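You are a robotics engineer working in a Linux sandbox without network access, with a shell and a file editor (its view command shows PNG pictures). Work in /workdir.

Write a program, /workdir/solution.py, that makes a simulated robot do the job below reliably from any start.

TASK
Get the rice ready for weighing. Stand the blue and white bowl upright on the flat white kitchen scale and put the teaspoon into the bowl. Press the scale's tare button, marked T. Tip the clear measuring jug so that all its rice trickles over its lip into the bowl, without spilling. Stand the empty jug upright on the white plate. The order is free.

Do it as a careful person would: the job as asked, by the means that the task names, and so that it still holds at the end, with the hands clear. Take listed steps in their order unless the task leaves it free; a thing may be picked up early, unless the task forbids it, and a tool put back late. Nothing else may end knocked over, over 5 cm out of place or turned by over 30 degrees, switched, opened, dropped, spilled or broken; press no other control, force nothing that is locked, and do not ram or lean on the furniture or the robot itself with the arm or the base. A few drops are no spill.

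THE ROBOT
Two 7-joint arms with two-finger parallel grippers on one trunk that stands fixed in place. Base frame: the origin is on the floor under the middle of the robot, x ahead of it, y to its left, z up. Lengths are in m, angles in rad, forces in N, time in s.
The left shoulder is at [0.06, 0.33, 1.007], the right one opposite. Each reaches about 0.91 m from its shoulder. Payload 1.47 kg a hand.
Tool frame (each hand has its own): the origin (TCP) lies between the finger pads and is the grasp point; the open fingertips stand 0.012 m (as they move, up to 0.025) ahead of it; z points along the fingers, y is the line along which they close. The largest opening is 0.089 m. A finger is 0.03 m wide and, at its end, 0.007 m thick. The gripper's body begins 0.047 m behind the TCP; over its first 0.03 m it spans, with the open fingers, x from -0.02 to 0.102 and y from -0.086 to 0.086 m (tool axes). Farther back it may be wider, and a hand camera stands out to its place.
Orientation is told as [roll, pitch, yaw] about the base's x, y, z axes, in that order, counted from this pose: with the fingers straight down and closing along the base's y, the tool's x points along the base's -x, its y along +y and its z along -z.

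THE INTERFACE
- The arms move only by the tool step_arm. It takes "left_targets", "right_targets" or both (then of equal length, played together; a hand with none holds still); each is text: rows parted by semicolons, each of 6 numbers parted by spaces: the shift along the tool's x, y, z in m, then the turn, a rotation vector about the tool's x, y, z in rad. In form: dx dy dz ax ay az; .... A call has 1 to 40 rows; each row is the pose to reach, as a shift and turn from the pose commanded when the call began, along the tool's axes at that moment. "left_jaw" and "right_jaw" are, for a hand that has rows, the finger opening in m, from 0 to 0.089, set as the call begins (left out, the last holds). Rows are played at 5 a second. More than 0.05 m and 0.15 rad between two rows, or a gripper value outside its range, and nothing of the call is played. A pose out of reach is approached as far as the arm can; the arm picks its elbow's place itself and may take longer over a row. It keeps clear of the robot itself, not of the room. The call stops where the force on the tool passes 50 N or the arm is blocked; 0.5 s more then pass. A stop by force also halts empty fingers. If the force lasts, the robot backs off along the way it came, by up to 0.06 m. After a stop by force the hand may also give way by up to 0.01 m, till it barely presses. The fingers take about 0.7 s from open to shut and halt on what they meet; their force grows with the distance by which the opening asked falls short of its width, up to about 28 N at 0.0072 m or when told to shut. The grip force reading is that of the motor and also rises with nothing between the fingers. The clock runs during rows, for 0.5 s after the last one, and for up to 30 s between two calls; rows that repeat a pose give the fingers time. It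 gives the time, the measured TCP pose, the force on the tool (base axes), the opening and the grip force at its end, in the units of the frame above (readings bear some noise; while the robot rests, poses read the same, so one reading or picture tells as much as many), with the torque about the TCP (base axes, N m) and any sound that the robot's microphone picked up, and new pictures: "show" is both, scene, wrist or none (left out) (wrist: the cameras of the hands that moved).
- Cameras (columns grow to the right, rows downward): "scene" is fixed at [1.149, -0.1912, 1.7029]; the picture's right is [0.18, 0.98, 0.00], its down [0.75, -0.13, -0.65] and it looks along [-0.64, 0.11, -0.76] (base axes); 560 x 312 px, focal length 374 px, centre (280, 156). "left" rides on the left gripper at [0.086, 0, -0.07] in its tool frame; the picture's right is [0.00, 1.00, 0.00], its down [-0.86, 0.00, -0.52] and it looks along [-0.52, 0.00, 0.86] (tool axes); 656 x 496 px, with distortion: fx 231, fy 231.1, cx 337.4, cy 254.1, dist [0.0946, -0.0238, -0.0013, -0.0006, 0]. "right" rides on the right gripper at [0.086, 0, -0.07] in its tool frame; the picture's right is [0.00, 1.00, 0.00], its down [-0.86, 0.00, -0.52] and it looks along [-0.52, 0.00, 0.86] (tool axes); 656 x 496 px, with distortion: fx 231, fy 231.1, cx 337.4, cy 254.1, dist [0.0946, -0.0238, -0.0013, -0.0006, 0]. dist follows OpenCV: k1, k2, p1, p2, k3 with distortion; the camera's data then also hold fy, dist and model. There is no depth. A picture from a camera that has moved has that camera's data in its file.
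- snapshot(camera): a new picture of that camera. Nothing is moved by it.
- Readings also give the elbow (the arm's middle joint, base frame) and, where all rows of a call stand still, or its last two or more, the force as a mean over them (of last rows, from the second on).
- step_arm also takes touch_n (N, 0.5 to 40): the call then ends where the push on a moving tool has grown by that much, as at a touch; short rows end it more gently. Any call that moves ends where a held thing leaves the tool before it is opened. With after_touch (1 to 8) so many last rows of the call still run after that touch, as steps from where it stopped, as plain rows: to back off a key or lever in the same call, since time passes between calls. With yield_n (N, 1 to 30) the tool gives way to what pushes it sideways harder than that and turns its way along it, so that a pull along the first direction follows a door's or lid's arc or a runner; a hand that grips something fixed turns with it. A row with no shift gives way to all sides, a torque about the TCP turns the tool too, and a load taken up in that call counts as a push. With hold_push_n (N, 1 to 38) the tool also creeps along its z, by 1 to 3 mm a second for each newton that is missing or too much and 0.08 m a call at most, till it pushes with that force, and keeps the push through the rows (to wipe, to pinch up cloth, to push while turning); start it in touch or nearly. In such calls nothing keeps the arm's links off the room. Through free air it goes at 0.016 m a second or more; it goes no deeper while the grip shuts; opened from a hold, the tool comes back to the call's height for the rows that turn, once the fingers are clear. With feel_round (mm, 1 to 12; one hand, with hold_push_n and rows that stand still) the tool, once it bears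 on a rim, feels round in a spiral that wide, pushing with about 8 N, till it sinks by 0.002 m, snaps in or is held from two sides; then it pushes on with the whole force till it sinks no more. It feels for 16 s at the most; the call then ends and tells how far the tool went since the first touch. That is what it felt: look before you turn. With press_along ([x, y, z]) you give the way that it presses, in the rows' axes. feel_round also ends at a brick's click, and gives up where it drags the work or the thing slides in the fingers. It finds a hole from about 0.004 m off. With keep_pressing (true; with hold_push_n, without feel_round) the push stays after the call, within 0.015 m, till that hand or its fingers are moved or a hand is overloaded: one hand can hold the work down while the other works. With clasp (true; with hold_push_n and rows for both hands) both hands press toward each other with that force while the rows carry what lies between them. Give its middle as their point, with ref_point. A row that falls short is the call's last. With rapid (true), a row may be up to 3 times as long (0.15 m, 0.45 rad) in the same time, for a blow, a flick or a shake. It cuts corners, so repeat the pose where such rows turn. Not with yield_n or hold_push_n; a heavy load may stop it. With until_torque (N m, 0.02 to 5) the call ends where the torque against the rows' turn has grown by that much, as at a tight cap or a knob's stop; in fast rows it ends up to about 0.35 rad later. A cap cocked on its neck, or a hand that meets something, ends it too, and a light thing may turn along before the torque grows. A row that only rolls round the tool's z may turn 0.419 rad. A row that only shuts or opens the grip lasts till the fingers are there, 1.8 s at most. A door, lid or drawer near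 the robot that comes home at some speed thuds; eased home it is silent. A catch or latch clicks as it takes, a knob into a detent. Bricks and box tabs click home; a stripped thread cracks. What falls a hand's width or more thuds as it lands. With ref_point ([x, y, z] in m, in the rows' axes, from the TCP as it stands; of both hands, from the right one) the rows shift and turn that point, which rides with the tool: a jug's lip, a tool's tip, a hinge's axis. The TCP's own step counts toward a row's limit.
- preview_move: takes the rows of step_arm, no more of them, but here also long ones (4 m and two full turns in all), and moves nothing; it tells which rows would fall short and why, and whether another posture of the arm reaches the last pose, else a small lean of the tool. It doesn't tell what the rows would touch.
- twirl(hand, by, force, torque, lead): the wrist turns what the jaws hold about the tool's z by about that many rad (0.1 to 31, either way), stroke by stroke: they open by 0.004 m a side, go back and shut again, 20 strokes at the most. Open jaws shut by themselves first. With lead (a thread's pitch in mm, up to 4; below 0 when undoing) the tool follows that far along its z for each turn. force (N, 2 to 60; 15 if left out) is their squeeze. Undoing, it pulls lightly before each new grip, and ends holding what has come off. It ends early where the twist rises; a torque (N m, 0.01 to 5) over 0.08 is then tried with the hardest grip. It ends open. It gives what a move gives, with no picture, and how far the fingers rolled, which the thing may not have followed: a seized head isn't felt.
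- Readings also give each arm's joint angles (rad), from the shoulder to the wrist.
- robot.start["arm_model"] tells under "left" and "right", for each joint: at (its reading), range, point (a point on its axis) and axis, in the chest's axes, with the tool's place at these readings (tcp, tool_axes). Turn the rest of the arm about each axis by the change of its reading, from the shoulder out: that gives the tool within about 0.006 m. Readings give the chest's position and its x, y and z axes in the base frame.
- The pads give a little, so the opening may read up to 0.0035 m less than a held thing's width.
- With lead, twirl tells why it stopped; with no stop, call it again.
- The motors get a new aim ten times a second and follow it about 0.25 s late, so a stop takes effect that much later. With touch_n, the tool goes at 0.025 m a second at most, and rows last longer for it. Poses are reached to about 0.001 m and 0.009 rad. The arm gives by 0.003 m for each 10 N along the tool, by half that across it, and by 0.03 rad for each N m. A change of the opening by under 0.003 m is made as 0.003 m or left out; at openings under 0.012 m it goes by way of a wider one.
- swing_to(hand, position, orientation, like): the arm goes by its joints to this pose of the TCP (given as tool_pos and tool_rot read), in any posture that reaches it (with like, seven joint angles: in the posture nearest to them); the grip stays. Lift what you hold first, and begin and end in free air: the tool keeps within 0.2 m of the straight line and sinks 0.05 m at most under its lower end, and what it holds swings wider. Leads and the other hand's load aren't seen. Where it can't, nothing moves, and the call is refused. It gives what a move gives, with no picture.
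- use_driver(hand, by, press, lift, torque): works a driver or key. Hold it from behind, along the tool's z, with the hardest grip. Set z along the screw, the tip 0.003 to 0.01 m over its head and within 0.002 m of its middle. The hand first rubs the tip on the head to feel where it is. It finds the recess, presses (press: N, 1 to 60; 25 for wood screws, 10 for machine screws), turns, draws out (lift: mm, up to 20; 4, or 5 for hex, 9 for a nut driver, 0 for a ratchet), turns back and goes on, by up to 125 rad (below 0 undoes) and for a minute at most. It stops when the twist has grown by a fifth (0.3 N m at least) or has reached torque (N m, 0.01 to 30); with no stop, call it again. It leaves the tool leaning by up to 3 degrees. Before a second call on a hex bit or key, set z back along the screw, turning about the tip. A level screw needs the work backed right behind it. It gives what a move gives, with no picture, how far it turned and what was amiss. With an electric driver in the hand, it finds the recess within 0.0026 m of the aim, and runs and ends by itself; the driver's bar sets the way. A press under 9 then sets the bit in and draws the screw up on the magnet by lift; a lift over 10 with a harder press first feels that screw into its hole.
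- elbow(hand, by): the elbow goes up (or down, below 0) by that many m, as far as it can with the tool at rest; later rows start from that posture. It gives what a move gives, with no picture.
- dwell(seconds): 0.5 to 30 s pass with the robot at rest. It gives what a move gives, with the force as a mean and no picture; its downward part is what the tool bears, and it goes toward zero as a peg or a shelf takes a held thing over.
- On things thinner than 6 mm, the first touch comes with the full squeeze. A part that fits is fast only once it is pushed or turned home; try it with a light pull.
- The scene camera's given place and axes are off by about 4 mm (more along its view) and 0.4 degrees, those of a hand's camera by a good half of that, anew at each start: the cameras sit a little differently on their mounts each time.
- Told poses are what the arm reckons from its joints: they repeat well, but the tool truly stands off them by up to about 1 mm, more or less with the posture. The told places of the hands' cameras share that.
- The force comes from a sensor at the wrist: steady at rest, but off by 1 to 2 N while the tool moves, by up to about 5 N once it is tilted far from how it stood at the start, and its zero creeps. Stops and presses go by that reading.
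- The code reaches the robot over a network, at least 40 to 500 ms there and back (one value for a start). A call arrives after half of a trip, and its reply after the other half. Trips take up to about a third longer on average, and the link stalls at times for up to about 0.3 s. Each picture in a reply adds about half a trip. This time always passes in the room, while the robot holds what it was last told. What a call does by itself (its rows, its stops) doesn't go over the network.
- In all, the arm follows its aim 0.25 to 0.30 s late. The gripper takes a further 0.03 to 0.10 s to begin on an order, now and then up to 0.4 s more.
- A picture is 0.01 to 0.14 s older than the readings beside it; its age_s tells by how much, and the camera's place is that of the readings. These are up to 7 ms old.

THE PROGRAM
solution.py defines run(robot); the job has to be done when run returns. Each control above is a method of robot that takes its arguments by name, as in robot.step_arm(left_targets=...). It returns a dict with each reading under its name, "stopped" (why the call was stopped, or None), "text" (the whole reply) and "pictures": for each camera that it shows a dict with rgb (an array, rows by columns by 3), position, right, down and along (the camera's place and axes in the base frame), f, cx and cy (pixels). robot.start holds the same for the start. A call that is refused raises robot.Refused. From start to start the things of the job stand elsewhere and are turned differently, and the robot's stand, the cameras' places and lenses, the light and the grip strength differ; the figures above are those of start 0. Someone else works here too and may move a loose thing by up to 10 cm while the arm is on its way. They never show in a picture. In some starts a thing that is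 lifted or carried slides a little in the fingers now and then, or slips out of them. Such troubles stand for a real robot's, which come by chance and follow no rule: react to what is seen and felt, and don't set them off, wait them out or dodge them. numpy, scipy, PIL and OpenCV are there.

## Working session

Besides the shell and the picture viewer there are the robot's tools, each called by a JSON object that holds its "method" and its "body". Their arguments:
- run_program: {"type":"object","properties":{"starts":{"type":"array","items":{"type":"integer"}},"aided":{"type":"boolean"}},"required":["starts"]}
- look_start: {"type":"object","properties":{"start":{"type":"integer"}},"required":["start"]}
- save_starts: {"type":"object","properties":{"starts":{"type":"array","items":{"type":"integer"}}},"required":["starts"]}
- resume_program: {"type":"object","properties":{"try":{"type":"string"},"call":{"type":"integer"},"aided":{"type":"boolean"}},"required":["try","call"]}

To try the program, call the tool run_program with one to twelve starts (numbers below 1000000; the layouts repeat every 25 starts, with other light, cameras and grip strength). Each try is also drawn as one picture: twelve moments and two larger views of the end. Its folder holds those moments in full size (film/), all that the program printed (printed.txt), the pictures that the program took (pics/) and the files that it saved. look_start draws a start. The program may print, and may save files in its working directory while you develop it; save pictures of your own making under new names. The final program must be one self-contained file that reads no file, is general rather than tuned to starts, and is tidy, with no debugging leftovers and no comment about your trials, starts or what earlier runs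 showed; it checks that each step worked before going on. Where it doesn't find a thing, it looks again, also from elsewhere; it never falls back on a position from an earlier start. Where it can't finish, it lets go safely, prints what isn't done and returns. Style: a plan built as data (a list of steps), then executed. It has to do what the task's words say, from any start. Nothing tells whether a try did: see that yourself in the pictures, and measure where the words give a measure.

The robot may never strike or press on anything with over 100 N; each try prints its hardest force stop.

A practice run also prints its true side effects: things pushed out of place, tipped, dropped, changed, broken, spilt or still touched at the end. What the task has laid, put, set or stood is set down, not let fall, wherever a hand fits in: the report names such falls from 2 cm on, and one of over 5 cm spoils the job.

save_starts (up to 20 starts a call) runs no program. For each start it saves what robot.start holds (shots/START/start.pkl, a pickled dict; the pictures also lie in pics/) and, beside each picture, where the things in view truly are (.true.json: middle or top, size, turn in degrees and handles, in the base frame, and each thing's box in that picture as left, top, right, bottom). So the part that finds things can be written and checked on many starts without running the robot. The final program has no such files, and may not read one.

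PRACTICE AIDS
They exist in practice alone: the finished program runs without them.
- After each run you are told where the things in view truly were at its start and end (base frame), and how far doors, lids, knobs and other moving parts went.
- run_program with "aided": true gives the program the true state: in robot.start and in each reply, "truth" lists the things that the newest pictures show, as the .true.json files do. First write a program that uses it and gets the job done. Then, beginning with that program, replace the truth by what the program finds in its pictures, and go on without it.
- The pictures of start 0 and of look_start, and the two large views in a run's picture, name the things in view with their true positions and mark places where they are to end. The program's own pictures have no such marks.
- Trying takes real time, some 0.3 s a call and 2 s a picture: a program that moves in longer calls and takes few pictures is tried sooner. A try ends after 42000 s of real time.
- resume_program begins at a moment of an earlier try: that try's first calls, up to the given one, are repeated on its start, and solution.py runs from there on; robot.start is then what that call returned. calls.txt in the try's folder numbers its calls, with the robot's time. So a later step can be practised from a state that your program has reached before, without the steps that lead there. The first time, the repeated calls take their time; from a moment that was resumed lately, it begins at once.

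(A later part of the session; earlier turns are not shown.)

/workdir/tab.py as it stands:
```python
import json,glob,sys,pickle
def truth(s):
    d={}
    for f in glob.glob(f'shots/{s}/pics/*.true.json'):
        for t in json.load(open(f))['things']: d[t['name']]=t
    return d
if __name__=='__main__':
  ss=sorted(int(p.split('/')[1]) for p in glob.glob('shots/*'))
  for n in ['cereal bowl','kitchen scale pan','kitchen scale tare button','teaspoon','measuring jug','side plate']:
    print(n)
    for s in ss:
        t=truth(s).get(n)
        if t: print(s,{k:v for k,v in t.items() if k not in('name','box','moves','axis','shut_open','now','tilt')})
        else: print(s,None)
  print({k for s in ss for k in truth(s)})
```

```bash
cd /workdir; python3 tab.py | grep -E '^(2[0-9] |[a-z])'; python3 -c "
from tab import truth
for s in range(40):
    t=truth(s).get('kitchen scale')
    if t: print(s,t)
import pickle
for s in range(0,40):
    d=pickle.load(open(f'shots/{s}/start.pkl','rb'))
    p=d['pictures']
    print(s,d['chest position'],d['chest axes'][0],d['left_tool_pos'],d['right_tool_pos'],p['scene']['position'],p['scene']['f'],p['scene']['rgb'].shape,p['left']['f'],p['left']['rgb'].shape)
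"
cat > mont.py <<'E'
import sys,cv2,numpy as np
def mont(files,out,cols,scale=1.0,labels=True):
    ims=[cv2.imread(f) if isinstance(f,str) else f for f in files]
    h=max(i.shape[0] for i in ims);w=max(i.shape[1] for i in ims)
    rows=(len(ims)+cols-1)//cols
    M=np.zeros((rows*h,cols*w,3),np.uint8)
    for k,i in enumerate(ims):
        M[k//cols*h:k//cols*h+i.shape[0],k%cols*w:k%cols*w+i.shape[1]]=i
    if scale!=1: M=cv2.resize(M,None,fx=scale,fy=scale,interpolation=cv2.INTER_AREA if scale<1 else cv2.INTER_CUBIC)
    cv2.imwrite(out,M)
if __name__=='__main__':
    mont(sys.argv[4:],sys.argv[1],int(sys.argv[2]),float(sys.argv[3]))
E
mkdir -p v; python3 mont.py v/a.png 3 1 shots/{1,2,3,4,5,6,7,8,9,10,11,12}/pics/000_scene.png
```

```text
cereal bowl
20 {'centre': [0.552, 0.535, 0.794], 'size': [0.15, 0.148, 0.068], 'yaw': 109.0, 'foot_top_z': [0.76, 0.828]}
21 {'centre': [0.556, 0.329, 0.794], 'size': [0.15, 0.148, 0.068], 'yaw': 122.0, 'foot_top_z': [0.76, 0.828]}
22 {'centre': [0.533, 0.327, 0.794], 'size': [0.15, 0.148, 0.068], 'yaw': 19.0, 'foot_top_z': [0.76, 0.828]}
23 {'centre': [0.537, 0.333, 0.794], 'size': [0.15, 0.148, 0.068], 'yaw': 172.0, 'foot_top_z': [0.76, 0.828]}
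24 {'centre': [0.599, 0.277, 0.794], 'size': [0.15, 0.148, 0.068], 'yaw': 83.0, 'foot_top_z': [0.76, 0.828]}
25 {'centre': [0.538, 0.262, 0.794], 'size': [0.15, 0.148, 0.068], 'yaw': -125.0, 'foot_top_z': [0.76, 0.828]}
26 {'centre': [0.62, 0.404, 0.794], 'size': [0.15, 0.148, 0.068], 'yaw': -91.0, 'foot_top_z': [0.76, 0.828]}
27 {'centre': [0.524, 0.483, 0.794], 'size': [0.15, 0.148, 0.068], 'yaw': -122.0, 'foot_top_z': [0.76, 0.828]}
28 {'centre': [0.598, 0.45, 0.794], 'size': [0.15, 0.148, 0.068], 'yaw': 167.0, 'foot_top_z': [0.76, 0.828]}
29 {'centre': [0.507, 0.409, 0.794], 'size': [0.15, 0.148, 0.068], 'yaw': -37.0, 'foot_top_z': [0.76, 0.828]}
kitchen scale pan
20 {'top': [0.652, 0.12, 0.778], 'size': [0.146, 0.14], 'yaw': 90.0}
21 {'top': [0.652, 0.12, 0.778], 'size': [0.146, 0.14], 'yaw': 90.0}
22 {'top': [0.652, 0.07, 0.778], 'size': [0.146, 0.14], 'yaw': 90.0}
23 {'top': [0.602, 0.07, 0.778], 'size': [0.146, 0.14], 'yaw': 90.0}
24 {'top': [0.702, 0.07, 0.778], 'size': [0.146, 0.14], 'yaw': 90.0}
25 {'top': [0.702, 0.02, 0.778], 'size': [0.146, 0.14], 'yaw': 90.0}
26 {'top': [0.652, 0.07, 0.778], 'size': [0.146, 0.14], 'yaw': 90.0}
27 {'top': [0.652, 0.07, 0.778], 'size': [0.146, 0.14], 'yaw': 90.0}
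28 {'top': [0.652, 0.07, 0.778], 'size': [0.146, 0.14], 'yaw': 90.0}
29 {'top': [0.602, 0.02, 0.778], 'size': [0.146, 0.14], 'yaw': 90.0}
kitchen scale tare button
20 {'centre': [0.756, 0.175, 0.779], 'handles': [[0.756, 0.175, 0.781]]}
21 {'centre': [0.756, 0.175, 0.779], 'handles': [[0.756, 0.175, 0.781]]}
22 {'centre': [0.756, 0.125, 0.779], 'handles': [[0.756, 0.125, 0.781]]}
23 {'centre': [0.706, 0.125, 0.779], 'handles': [[0.706, 0.125, 0.781]]}
24 {'centre': [0.806, 0.125, 0.779], 'handles': [[0.806, 0.125, 0.781]]}
25 {'centre': [0.806, 0.075, 0.779], 'handles': [[0.806, 0.075, 0.781]]}
26 {'centre': [0.756, 0.125, 0.779], 'handles': [[0.756, 0.125, 0.781]]}
27 {'centre': [0.756, 0.125, 0.779], 'handles': [[0.756, 0.125, 0.781]]}
28 {'centre': [0.756, 0.125, 0.779], 'handles': [[0.756, 0.125, 0.781]]}
29 {'centre': [0.706, 0.075, 0.779], 'handles': [[0.706, 0.075, 0.781]]}
teaspoon
20 {'centre': [0.512, 0.283, 0.767], 'size': [0.14, 0.029, 0.014], 'yaw': 154.0, 'foot_top_z': [0.76, 0.774], 'handles': [[0.53, 0.274, 0.767]]}
21 {'centre': [0.473, -0.033, 0.767], 'size': [0.14, 0.029, 0.014], 'yaw': -93.0, 'foot_top_z': [0.76, 0.774], 'handles': [[0.474, -0.014, 0.767]]}
22 {'centre': [0.48, -0.155, 0.767], 'size': [0.14, 0.029, 0.014], 'yaw': -114.0, 'foot_top_z': [0.76, 0.774], 'handles': [[0.488, -0.137, 0.767]]}
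23 {'centre': [0.439, 0.016, 0.767], 'size': [0.14, 0.029, 0.014], 'yaw': -94.0, 'foot_top_z': [0.76, 0.774], 'handles': [[0.44, 0.035, 0.767]]}
24 {'centre': [0.52, 0.006, 0.767], 'size': [0.14, 0.029, 0.014], 'yaw': -132.0, 'foot_top_z': [0.76, 0.774], 'handles': [[0.533, 0.02, 0.767]]}
25 {'centre': [0.528, -0.198, 0.767], 'size': [0.14, 0.029, 0.014], 'yaw': 90.0, 'foot_top_z': [0.76, 0.774], 'handles': [[0.528, -0.218, 0.767]]}
26 {'centre': [0.454, 0.229, 0.767], 'size': [0.14, 0.029, 0.014], 'yaw': -106.0, 'foot_top_z': [0.76, 0.774], 'handles': [[0.459, 0.248, 0.767]]}
27 {'centre': [0.503, 0.109, 0.767], 'size': [0.14, 0.029, 0.014], 'yaw': 75.0, 'foot_top_z': [0.76, 0.774], 'handles': [[0.498, 0.09, 0.767]]}
28 {'centre': [0.492, -0.004, 0.767], 'size': [0.14, 0.029, 0.014], 'yaw': -81.0, 'foot_top_z': [0.76, 0.774], 'handles': [[0.489, 0.015, 0.767]]}
29 {'centre': [0.401, -0.014, 0.767], 'size': [0.14, 0.029, 0.014], 'yaw': 56.0, 'foot_top_z': [0.76, 0.774], 'handles': [[0.39, -0.03, 0.767]]}
measuring jug
20 {'centre': [0.489, -0.111, 0.832], 'size': [0.173, 0.12, 0.145], 'yaw': -7.0, 'foot_top_z': [0.76, 0.905], 'handles': [[0.569, -0.12, 0.84]]}
21 {'centre': [0.635, -0.1, 0.832], 'size': [0.173, 0.12, 0.145], 'yaw': 180.0, 'foot_top_z': [0.76, 0.905], 'handles': [[0.555, -0.1, 0.84]]}
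22 {'centre': [0.635, -0.15, 0.832], 'size': [0.173, 0.12, 0.145], 'yaw': 180.0, 'foot_top_z': [0.76, 0.905], 'handles': [[0.555, -0.15, 0.84]]}
23 {'centre': [0.495, -0.135, 0.832], 'size': [0.173, 0.12, 0.145], 'yaw': -176.0, 'foot_top_z': [0.76, 0.905], 'handles': [[0.415, -0.14, 0.84]]}
24 {'centre': [0.731, -0.119, 0.832], 'size': [0.173, 0.12, 0.145], 'yaw': -155.0, 'foot_top_z': [0.76, 0.905], 'handles': [[0.658, -0.153, 0.84]]}
25 {'centre': [0.685, -0.2, 0.832], 'size': [0.173, 0.12, 0.145], 'yaw': 180.0, 'foot_top_z': [0.76, 0.905], 'handles': [[0.605, -0.2, 0.84]]}
26 {'centre': [0.667, -0.124, 0.832], 'size': [0.173, 0.12, 0.145], 'yaw': 158.0, 'foot_top_z': [0.76, 0.905], 'handles': [[0.593, -0.094, 0.84]]}
27 {'centre': [0.635, -0.15, 0.832], 'size': [0.173, 0.12, 0.145], 'yaw': 180.0, 'foot_top_z': [0.76, 0.905], 'handles': [[0.555, -0.15, 0.84]]}
28 {'centre': [0.698, -0.131, 0.832], 'size': [0.173, 0.12, 0.145], 'yaw': 7.0, 'foot_top_z': [0.76, 0.905], 'handles': [[0.778, -0.121, 0.84]]}
29 {'centre': [0.624, -0.182, 0.832], 'size': [0.173, 0.12, 0.145], 'yaw': -137.0, 'foot_top_z': [0.76, 0.905], 'handles': [[0.566, -0.238, 0.84]]}
side plate
20 {'centre': [0.65, -0.3, 0.77], 'size': [0.2, 0.197, 0.02], 'yaw': 180.0, 'foot_top_z': [0.76, 0.78]}
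21 {'centre': [0.571, -0.313, 0.77], 'size': [0.2, 0.197, 0.02], 'yaw': 123.0, 'foot_top_z': [0.76, 0.78]}
22 {'centre': [0.657, -0.367, 0.77], 'size': [0.2, 0.197, 0.02], 'yaw': 111.0, 'foot_top_z': [0.76, 0.78]}
23 {'centre': [0.608, -0.374, 0.77], 'size': [0.2, 0.197, 0.02], 'yaw': 14.0, 'foot_top_z': [0.76, 0.78]}
24 {'centre': [0.703, -0.393, 0.77], 'size': [0.2, 0.197, 0.02], 'yaw': -92.0, 'foot_top_z': [0.76, 0.78]}
25 {'centre': [0.623, -0.416, 0.77], 'size': [0.2, 0.197, 0.02], 'yaw': 60.0, 'foot_top_z': [0.76, 0.78]}
26 {'centre': [0.679, -0.38, 0.77], 'size': [0.2, 0.197, 0.02], 'yaw': -88.0, 'foot_top_z': [0.76, 0.78]}
27 {'centre': [0.617, -0.375, 0.77], 'size': [0.2, 0.197, 0.02], 'yaw': 160.0, 'foot_top_z': [0.76, 0.78]}
28 {'centre': [0.504, -0.335, 0.77], 'size': [0.2, 0.197, 0.02], 'yaw': -98.0, 'foot_top_z': [0.76, 0.78]}
29 {'centre': [0.566, -0.448, 0.77], 'size': [0.2, 0.197, 0.02], 'yaw': 83.0, 'foot_top_z': [0.76, 0.78]}
4 {'name': 'kitchen scale', 'centre': [0.62, 0.02, 0.769], 'size': [0.17, 0.22, 0.018], 'yaw': 90.0, 'tilt': 0, 'foot_top_z': [0.76, 0.778], 'box': [219, 245, 299, 315]}
7 {'name': 'kitchen scale', 'centre': [0.62, 0.12, 0.769], 'size': [0.17, 0.22, 0.018], 'yaw': 90.0, 'tilt': 0, 'foot_top_z': [0.76, 0.778], 'box': [218, 242, 310, 323]}
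10 {'name': 'kitchen scale', 'centre': [0.62, 0.02, 0.769], 'size': [0.17, 0.22, 0.018], 'yaw': 90.0, 'tilt': 0, 'foot_top_z': [0.76, 0.778], 'box': [162, 218, 274, 311]}
11 {'name': 'kitchen scale', 'centre': [0.62, 0.07, 0.769], 'size': [0.17, 0.22, 0.018], 'yaw': 90.0, 'tilt': 0, 'foot_top_z': [0.76, 0.778], 'box': [188, 247, 289, 330]}
18 {'name': 'kitchen scale', 'centre': [0.62, 0.12, 0.769], 'size': [0.17, 0.22, 0.018], 'yaw': 90.0, 'tilt': 0, 'foot_top_z': [0.76, 0.778], 'box': [229, 236, 317, 317]}
29 {'name': 'kitchen scale', 'centre': [0.62, 0.02, 0.769], 'size': [0.17, 0.22, 0.018], 'yaw': 90.0, 'tilt': 0, 'foot_top_z': [0.76, 0.778], 'box': [226, 244, 309, 317]}
32 {'name': 'kitchen scale', 'centre': [0.62, 0.12, 0.769], 'size': [0.17, 0.22, 0.018], 'yaw': 90.0, 'tilt': 0, 'foot_top_z': [0.76, 0.778], 'box': [228, 233, 323, 320]}
33 {'name': 'kitchen scale', 'centre': [0.67, 0.12, 0.769], 'size': [0.17, 0.22, 0.018], 'yaw': 90.0, 'tilt': 0, 'foot_top_z': [0.76, 0.778], 'box': [263, 267, 334, 331]}
0 [-0.0001, 0.0, 1.0069] [1.0, -0.0004, 0.0] [0.3437, 0.1882, 1.181] [0.3615, -0.1503, 1.1698] [ 1.149  -0.1912  1.7029] 374.0 (312, 560, 3) 231.0 (496, 656, 3)
1 [0.0002, 0.0001, 1.007] [1.0, 0.0, 0.0] [0.3405, 0.193, 1.203] [0.3845, -0.0742, 1.1499] [ 1.8759 -0.4124  2.0212] 428.6 (312, 560, 3) 231.0 (496, 656, 3)
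2 [-0.0, -0.0, 1.007] [1.0, -0.0004, 0.0] [0.2898, 0.2638, 1.1818] [0.3912, -0.0222, 1.1643] [ 1.454  -0.4081  1.8771] 428.6 (312, 560, 3) 231.0 (496, 656, 3)
3 [0.0002, -0.0, 1.0069] [1.0, -0.0004, 0.0] [0.2889, 0.6585, 1.136] [0.3858, -0.0693, 1.1391] [ 0.9881 -0.4691  1.7431] 346.0 (312, 560, 3) 231.0 (496, 656, 3)
4 [0.0, 0.0001, 1.0069] [1.0, -0.0004, 0.0] [0.3277, 0.213, 1.1862] [0.3857, -0.0697, 1.1202] [1.2207 0.2444 1.6411] 428.6 (312, 560, 3) 231.0 (496, 656, 3)
5 [-0.0, 0.0, 1.007] [1.0, 0.0, 0.0] [0.3642, 0.2855, 1.1775] [0.321, -0.0015, 1.1859] [ 0.7543 -0.525   1.7434] 296.0 (312, 560, 3) 231.0 (496, 656, 3)
6 [0.0001, -0.0, 1.0072] [1.0, -0.0004, 0.0] [0.3571, 0.1607, 1.1215] [0.3787, -0.0997, 1.1581] [ 1.2604 -0.1562  1.9813] 428.6 (312, 560, 3) 231.0 (496, 656, 3)
7 [-0.0001, -0.0, 1.007] [1.0, -0.0004, 0.0] [0.3755, 0.2694, 1.1143] [0.3783, -0.1016, 1.1734] [1.0079 0.6065 1.4201] 337.1 (312, 560, 3) 231.0 (496, 656, 3)
8 [0.0001, -0.0002, 1.007] [1.0, -0.0004, 0.0] [0.3664, 0.2827, 1.1438] [0.3824, -0.0836, 1.1083] [ 0.8821 -0.5577  1.6449] 302.0 (312, 560, 3) 231.0 (496, 656, 3)
9 [0.0, -0.0001, 1.007] [1.0, 0.0, 0.0] [0.3557, 0.163, 1.1523] [0.3793, -0.0963, 1.1944] [0.8934 0.3875 1.7642] 288.7 (312, 560, 3) 231.0 (496, 656, 3)
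10 [0.0001, -0.0001, 1.007] [1.0, -0.0004, 0.0] [0.4272, 0.2518, 1.1025] [0.3716, -0.1216, 1.1658] [ 1.1758 -0.9968  2.2292] 428.6 (312, 560, 3) 231.0 (496, 656, 3)
11 [-0.0, -0.0001, 1.007] [1.0, -0.0004, 0.0] [0.3756, 0.2697, 1.1007] [0.4618, -0.0296, 1.1221] [1.0867 0.059  1.7557] 428.6 (312, 560, 3) 231.0 (496, 656, 3)
12 [0.0, -0.0002, 1.0069] [1.0, 0.0, 0.0] [0.341, 0.1926, 1.1086] [0.3812, -0.0908, 1.1531] [ 1.2537 -0.0477  1.6289] 428.6 (312, 560, 3) 231.0 (496, 656, 3)
13 [0.0002, 0.0001, 1.0069] [1.0, 0.0, 0.0] [0.3091, 0.2408, 1.204] [0.3806, -0.0913, 1.1207] [0.7295 0.5159 1.7238] 276.9 (312, 560, 3) 231.0 (496, 656, 3)
14 [-0.0, -0.0001, 1.0069] [1.0, -0.0004, 0.0] [0.3284, 0.2127, 1.1838] [0.3744, -0.1149, 1.1] [ 0.7348 -0.7815  1.5599] 265.3 (312, 560, 3) 231.0 (496, 656, 3)
15 [-0.0001, 0.0001, 1.0071] [1.0, -0.0004, 0.0] [0.404, 0.2256, 1.1192] [0.3178, -0.0405, 1.1757] [ 1.266  -0.1604  1.6154] 428.6 (312, 560, 3) 231.0 (496, 656, 3)
16 [-0.0001, 0.0002, 1.007] [1.0, -0.0004, 0.0] [0.2525, 0.6811, 1.1729] [0.3916, -0.0171, 1.1449] [ 1.0527 -0.5619  1.6253] 309.7 (312, 560, 3) 231.0 (496, 656, 3)
17 [-0.0001, -0.0, 1.0069] [1.0, -0.0004, 0.0] [0.3411, 0.1934, 1.1208] [0.319, -0.0316, 1.1786] [ 0.8981 -0.6637  1.5424] 305.7 (312, 560, 3) 231.0 (496, 656, 3)
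18 [-0.0, 0.0001, 1.0068] [1.0, -0.0004, 0.0] [0.3851, 0.257, 1.1258] [0.3883, -0.0464, 1.1933] [ 0.8124 -1.1045  2.1816] 428.6 (312, 560, 3) 231.0 (496, 656, 3)
19 [-0.0001, 0.0, 1.0071] [1.0, -0.0004, 0.0] [0.352, 0.3004, 1.1175] [0.3879, -0.0543, 1.2033] [ 1.1861 -0.0535  1.7641] 391.4 (312, 560, 3) 231.0 (496, 656, 3)
20 [-0.0, 0.0001, 1.007] [1.0, -0.0004, 0.0] [0.4241, 0.4313, 1.1293] [0.3172, -0.0433, 1.1607] [ 0.5576 -0.6584  1.5951] 254.3 (312, 560, 3) 231.0 (496, 656, 3)
21 [0.0, 0.0002, 1.0071] [1.0, 0.0, 0.0] [0.3993, 0.235, 1.1938] [0.3757, -0.1095, 1.1309] [ 0.9412 -0.5522  1.6349] 353.5 (312, 560, 3) 231.0 (496, 656, 3)
22 [-0.0, -0.0, 1.007] [1.0, -0.0004, 0.0] [0.3493, 0.1778, 1.1279] [0.3733, -0.1202, 1.1009] [ 0.875  -0.5659  1.6633] 308.3 (312, 560, 3) 231.0 (496, 656, 3)
23 [-0.0001, 0.0001, 1.0069] [1.0, -0.0004, 0.0] [0.3492, 0.1778, 1.1268] [0.3851, -0.0714, 1.1988] [0.9356 0.283  1.7552] 350.3 (312, 560, 3) 231.0 (496, 656, 3)
24 [0.0001, 0.0, 1.007] [1.0, -0.0004, 0.0] [0.4044, 0.2241, 1.1017] [0.3799, -0.095, 1.1005] [ 1.0211 -0.4363  1.6819] 337.1 (312, 560, 3) 231.0 (496, 656, 3)
25 [0.0001, 0.0001, 1.0071] [1.0, -0.0004, 0.0] [0.3517, 0.1707, 1.1994] [0.3728, -0.1198, 1.1455] [1.0967 0.5051 1.9981] 428.6 (312, 560, 3) 231.0 (496, 656, 3)
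26 [-0.0, 0.0001, 1.0072] [1.0, 0.0, 0.0] [0.328, 0.2132, 1.1747] [0.3791, -0.0979, 1.2039] [ 1.5328 -0.4653  1.75  ] 428.6 (312, 560, 3) 231.0 (496, 656, 3)
27 [-0.0, -0.0001, 1.007] [1.0, -0.0004, 0.0] [0.3064, 0.2441, 1.1665] [0.3852, -0.0711, 1.17] [1.2228 0.0224 1.7111] 424.3 (312, 560, 3) 231.0 (496, 656, 3)
28 [-0.0001, 0.0001, 1.0071] [1.0, -0.0004, 0.0] [0.2894, 0.6584, 1.1193] [0.386, -0.0653, 1.1151] [ 1.0752 -0.2538  1.8065] 366.6 (312, 560, 3) 231.0 (496, 656, 3)
29 [-0.0, 0.0, 1.007] [1.0, -0.0004, 0.0] [0.3483, 0.1799, 1.1619] [0.4935, -0.0844, 1.1007] [ 1.1629 -0.4477  1.6015] 369.6 (312, 560, 3) 231.0 (496, 656, 3)
30 [0.0001, -0.0, 1.0071] [1.0, -0.0004, 0.0] [0.2575, 0.6784, 1.1558] [0.3877, -0.0568, 1.209] [ 0.7429 -0.6828  1.6857] 268.3 (312, 560, 3) 231.0 (496, 656, 3)
31 [0.0001, 0.0001, 1.007] [1.0, -0.0004, 0.0] [0.3495, 0.1768, 1.1411] [0.3594, -0.1561, 1.1141] [ 1.1321 -0.2833  1.6195] 355.7 (312, 560, 3) 231.0 (496, 656, 3)
32 [-0.0001, 0.0001, 1.0071] [1.0, -0.0004, 0.0] [0.3987, 0.2355, 1.0991] [0.3825, -0.0796, 1.1936] [ 0.7495 -0.517   1.6798] 314.0 (312, 560, 3) 231.0 (496, 656, 3)
33 [-0.0001, 0.0002, 1.007] [1.0, -0.0004, 0.0] [0.3255, 0.218, 1.1697] [0.4595, -0.0516, 1.1176] [0.8177 0.6173 1.7636] 278.7 (312, 560, 3) 231.0 (496, 656, 3)
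34 [-0.0001, 0.0001, 1.0071] [1.0, 0.0, 0.0] [0.3515, 0.1714, 1.1546] [0.3779, -0.1039, 1.1912] [ 1.184  -0.0497  1.739 ] 402.1 (312, 560, 3) 231.0 (496, 656, 3)
35 [0.0, -0.0002, 1.0068] [1.0, 0.0, 0.0] [0.3511, 0.1737, 1.2045] [0.3792, -0.0991, 1.1651] [ 0.8642 -0.4972  1.771 ] 334.2 (312, 560, 3) 231.0 (496, 656, 3)
36 [-0.0001, 0.0001, 1.0069] [1.0, -0.0004, 0.0] [0.3857, 0.3114, 1.1136] [0.3897, -0.0339, 1.1908] [ 0.908  -0.5757  1.6754] 304.7 (312, 560, 3) 231.0 (496, 656, 3)
37 [-0.0001, -0.0001, 1.0069] [1.0, -0.0004, 0.0] [0.4087, 0.2164, 1.1884] [0.3756, -0.1098, 1.2081] [ 1.0961 -0.5785  1.5944] 364.2 (312, 560, 3) 231.0 (496, 656, 3)
38 [0.0, 0.0001, 1.0071] [1.0, -0.0004, 0.0] [0.3294, 0.2118, 1.1453] [0.3821, -0.0864, 1.1539] [ 0.6917 -0.616   1.6646] 288.7 (312, 560, 3) 231.0 (496, 656, 3)
39 [-0.0002, 0.0002, 1.007] [1.0, -0.0004, 0.0] [0.3505, 0.1756, 1.1195] [0.3674, -0.1345, 1.207] [ 1.2375 -0.3344  1.6138] 344.6 (312, 560, 3) 231.0 (496, 656, 3)
```

View /workdir/v/a.png

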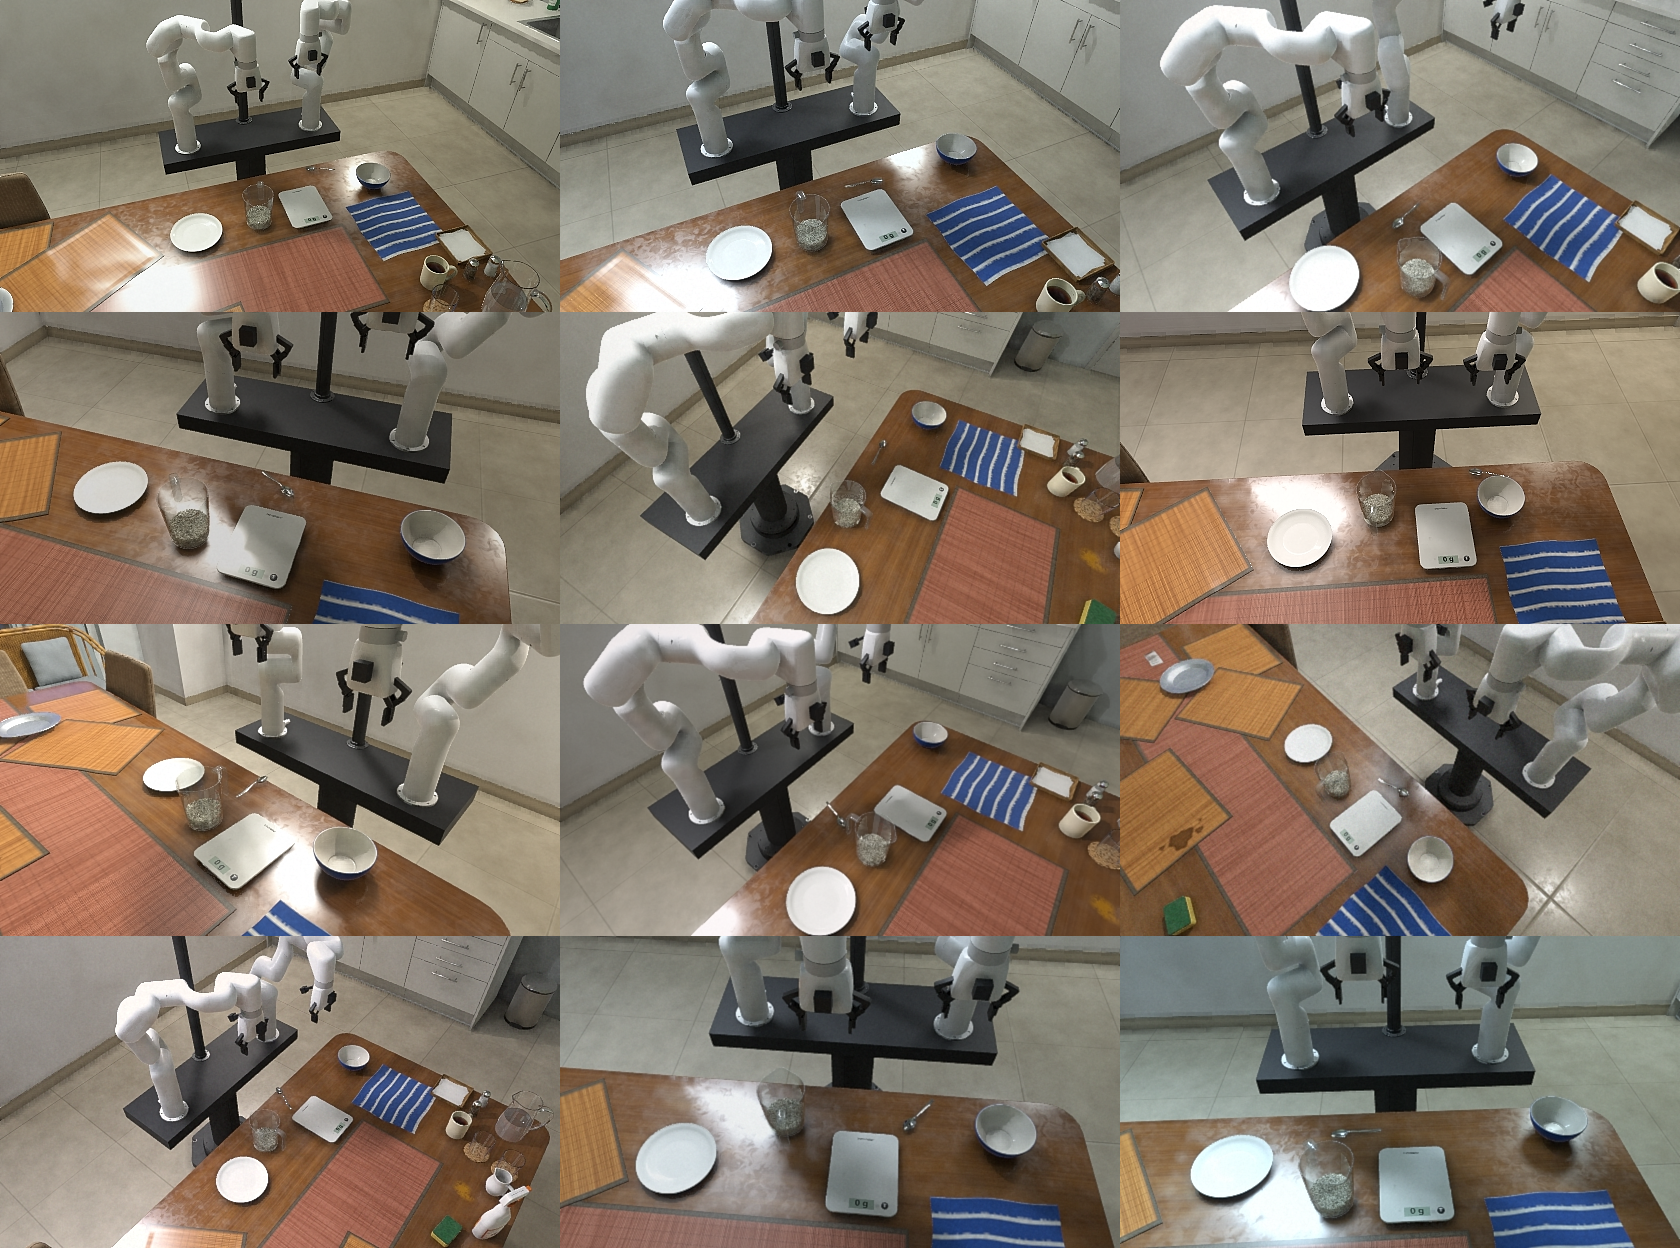

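```bash
cd /workdir; python3 mont.py v/a.png 3 1 shots/{3,4,10,11,20,23}/pics/000_right.png shots/{3,4,10}/pics/000_left.png
```

```text
(no output)
```

View /workdir/v/a.png

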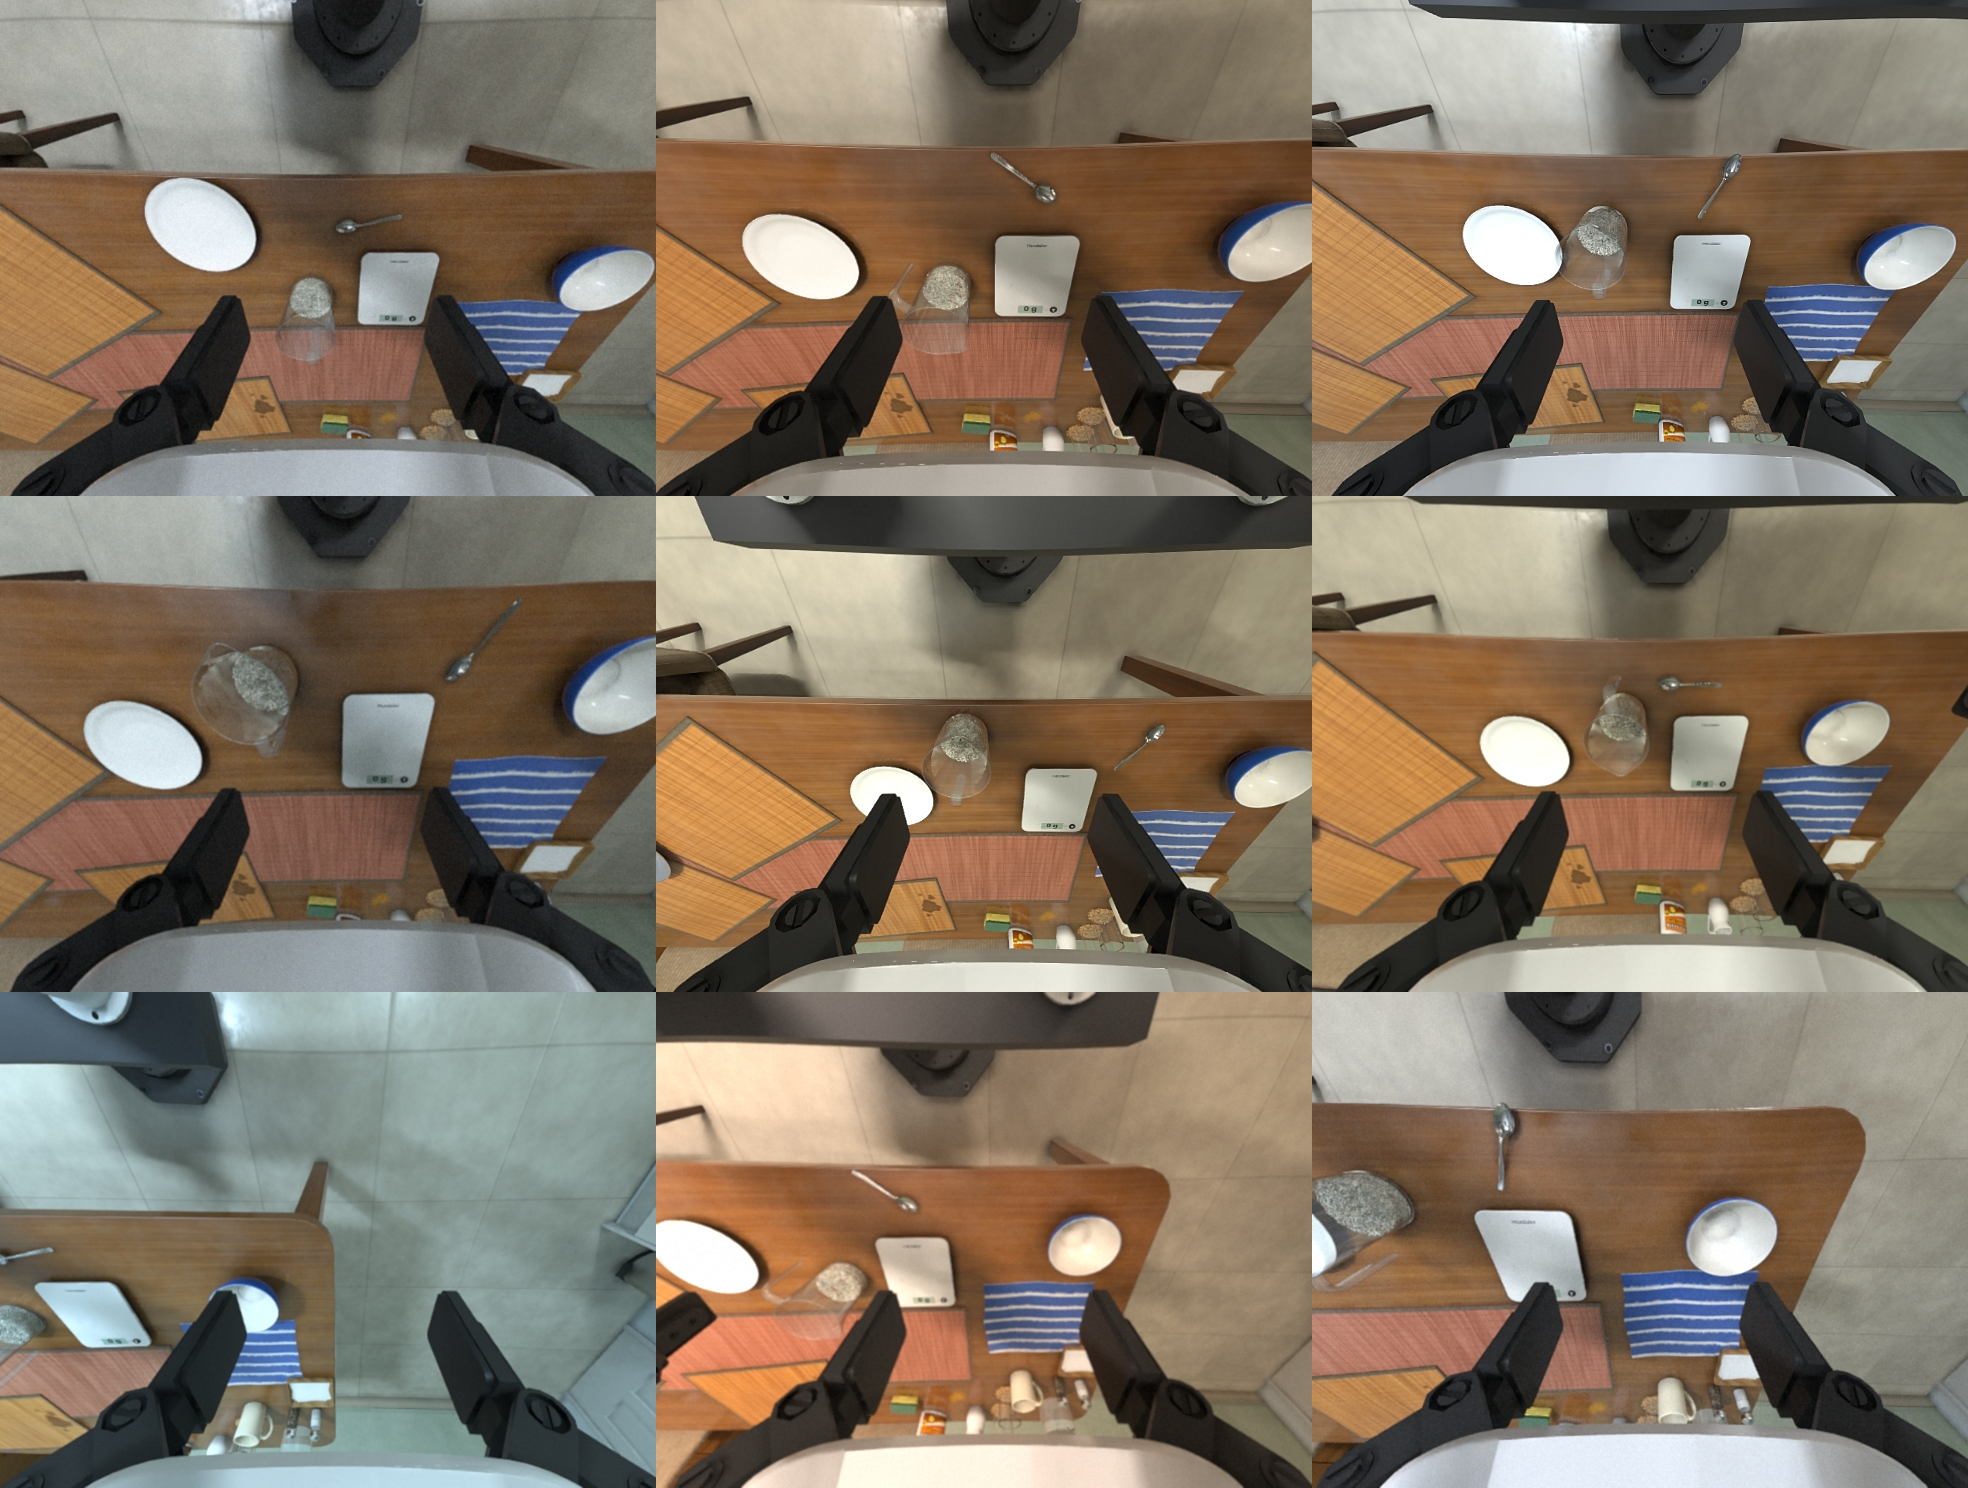

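```bash
cd /workdir; cat > solution.py <<'E'
import numpy as np, pickle
from scipy.spatial.transform import Rotation as Rot
R0=np.diag([-1.,1,-1])
def rpy(R): return Rot.from_matrix(R@R0).as_euler('xyz').tolist()
def aim(az,dip):
    """fingers point along azimuth az, dip below level, camera on top"""
    z=np.array([np.cos(az)*np.cos(dip),np.sin(az)*np.cos(dip),-np.sin(dip)])
    y=np.array([np.sin(az),-np.cos(az),0])
    return np.column_stack([np.cross(y,z),y,z])
def view(target,az,camdip,dist):
    R=aim(az,camdip-np.arctan2(.52,.856))
    along=R@np.array([-.519,0,.855])
    return np.array(target)-dist*along-R@np.array([.086,0,-.07]),R
def run(robot):
    T={t['name']:t for t in robot.start['truth']}
    print(robot.start['truth'])
    j=np.array(T['measuring jug']['centre']); b=np.array(T['cereal bowl']['centre']); s=np.array(T['teaspoon']['centre']); k=np.array(T['kitchen scale pan']['top']);pl=np.array(T['side plate']['centre'])
    d=np.radians
    out=[]
    for hand,tg,az,dip,dist in [('right',j,d(20),d(90),.26),('right',j,d(90),d(45),.26),('right',j,d(90),d(33),.24),('right',j,d(45),d(40),.26),('right',j,d(0),d(55),.26),('right',pl,d(0),d(50),.26),
                                ('left',s,d(-40),d(90),.2),('left',s,d(-10),d(60),.19),('left',k,d(-20),d(90),.22),('left',b,d(0),d(90),.24),('left',b,d(0),d(40),.26)]:
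        p,R=view(tg,az,dip,dist)
        try:
            r=robot.swing_to(hand=hand,position=p.tolist(),orientation=rpy(R))
            print(r['text'])
            r=robot.snapshot(camera=hand); out.append(r)
            print(r['text'], r.keys())
        except robot.Refused as e: print('refused',e)
    pickle.dump(out,open('ex1.pkl','wb'))
    print(robot.preview_move(left_targets='0 0 0.1 0 0 0; 0.1 0 0.6 0 0 0'))
    print(robot.preview_move(left_targets='0 0 -0.05 0 0 0'))
E
```

```text
(no output)
```

{"method": "run_program", "body": {"starts": [2], "aided": true}}

```text
start 2: the program ran to its end; ended at 33 s after 24 calls; force stops 0; side effects: none; picture: runs/003_start2/film.png
truly, at the start (base frame, m): cereal bowl middle [0.524, 0.483, 0.794], turned -122.0 degrees; kitchen scale pan top [0.652, 0.07, 0.778], turned 90.0 degrees; teaspoon middle [0.503, 0.109, 0.767], turned 75.0 degrees; kitchen scale tare button middle [0.756, 0.125, 0.779], slid to -0.0 (shut 0.0, open 0.002); measuring jug middle [0.635, -0.15, 0.832], turned 180.0 degrees; side plate middle [0.617, -0.375, 0.77], turned 160.0 degrees
truly, at the end (base frame, m): cereal bowl middle [0.524, 0.483, 0.794], turned -122.0 degrees; kitchen scale pan top [0.652, 0.07, 0.778], turned 90.0 degrees; teaspoon middle [0.525, 0.099, 0.767], turned 88.0 degrees; kitchen scale tare button middle [0.756, 0.125, 0.779], slid to -0.0 (shut 0.0, open 0.002); measuring jug middle [0.635, -0.15, 0.832], turned 180.0 degrees; side plate middle [0.617, -0.375, 0.77], turned 160.0 degrees
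truly, parts that move: kitchen scale tare button slides from 0 (shut) to 2 (open) mm: -0 at the start, -0 to -0 on the way, -0 at the end
n: [-0.0, -0.0, 1.007]
chest axes: [[1.0, 0.0, 0.0], [0.0, 1.0, 0.0], [0.0, 0.0, 1.0]]
taken dict_keys(['stopped', 'text', 'taken', 'truth', 'pictures'])
{'stopped': None, 'text': 'left hand would fall short: row 2 (row 2: joint 7 at its end (1 is at the shoulder); short by 0.068 m and 0.0 rad; no clear posture reaches the last pose from here)', 'left hand would fall short': 'row 2 (row 2: joint 7 at its end (1 is at the shoulder); short by 0.068 m and 0.0 rad; no clear posture reaches the last pose from here)', 'truth': [{'name': 'cereal bowl', 'centre': [0.524, 0.483, 0.794], 'size': [0.15, 0.148, 0.068], 'yaw': -122.0, 'tilt': 0, 'foot_top_z': [0.76, 0.828]}, {'name': 'kitchen scale pan', 'top': [0.652, 0.07, 0.778], 'size': [0.146, 0.14], 'yaw': 90.0}, {'name': 'teaspoon', 'centre': [0.525, 0.099, 0.767], 'size': [0.14, 0.029, 0.014], 'yaw': 88.0, 'tilt': 18, 'foot_top_z': [0.756, 0.779], 'handles': [[0.524, 0.08, 0.767]]}, {'name': 'kitchen scale tare button', 'centre': [0.756, 0.125, 0.779], 'handles': [[0.756, 0.125, 0.781]], 'moves': 'slides', 'axis': [0.0, 0.0, -1.0], 'now': -0.0, 'shut_open': [0.0, 0.002]}, {'name': 'measuring jug', 'centre': [0.635, -0.15, 0.832], 'size': [0.173, 0.12, 0.145], 'yaw': 180.0, 'tilt': 0, 'foot_top_z': [0.76, 0.905], 'handles': [[0.555, -0.15, 0.84]]}, {'name': 'side plate', 'centre': [0.617, -0.375, 0.77], 'size': [0.2, 0.197, 0.02], 'yaw': 160.0, 'tilt': 0, 'foot_top_z': [0.76, 0.78]}], 'pictures': {}}
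{'stopped': None, 'text': 'every row is in reach', 'every row is in reach': '', 'truth': [{'name': 'cereal bowl', 'centre': [0.524, 0.483, 0.794], 'size': [0.15, 0.148, 0.068], 'yaw': -122.0, 'tilt': 0, 'foot_top_z': [0.76, 0.828]}, {'name': 'kitchen scale pan', 'top': [0.652, 0.07, 0.778], 'size': [0.146, 0.14], 'yaw': 90.0}, {'name': 'teaspoon', 'centre': [0.525, 0.099, 0.767], 'size': [0.14, 0.029, 0.014], 'yaw': 88.0, 'tilt': 18, 'foot_top_z': [0.756, 0.779], 'handles': [[0.524, 0.08, 0.767]]}, {'name': 'kitchen scale tare button', 'centre': [0.756, 0.125, 0.779], 'handles': [[0.756, 0.125, 0.781]], 'moves': 'slides', 'axis': [0.0, 0.0, -1.0], 'now': -0.0, 'shut_open': [0.0, 0.002]}, {'name': 'measuring jug', 'centre': [0.635, -0.15, 0.832], 'size': [0.173, 0.12, 0.145], 'yaw': 180.0, 'tilt': 0, 'foot_top_z': [0.76, 0.905], 'handles': [[0.555, -0.15, 0.84]]}, {'name': 'side plate', 'centre': [0.617, -0.375, 0.77], 'size': [0.2, 0.197, 0.02], 'yaw': 160.0, 'tilt': 0, 'foot_top_z': [0.76, 0.78]}], 'pictures': {}}
```

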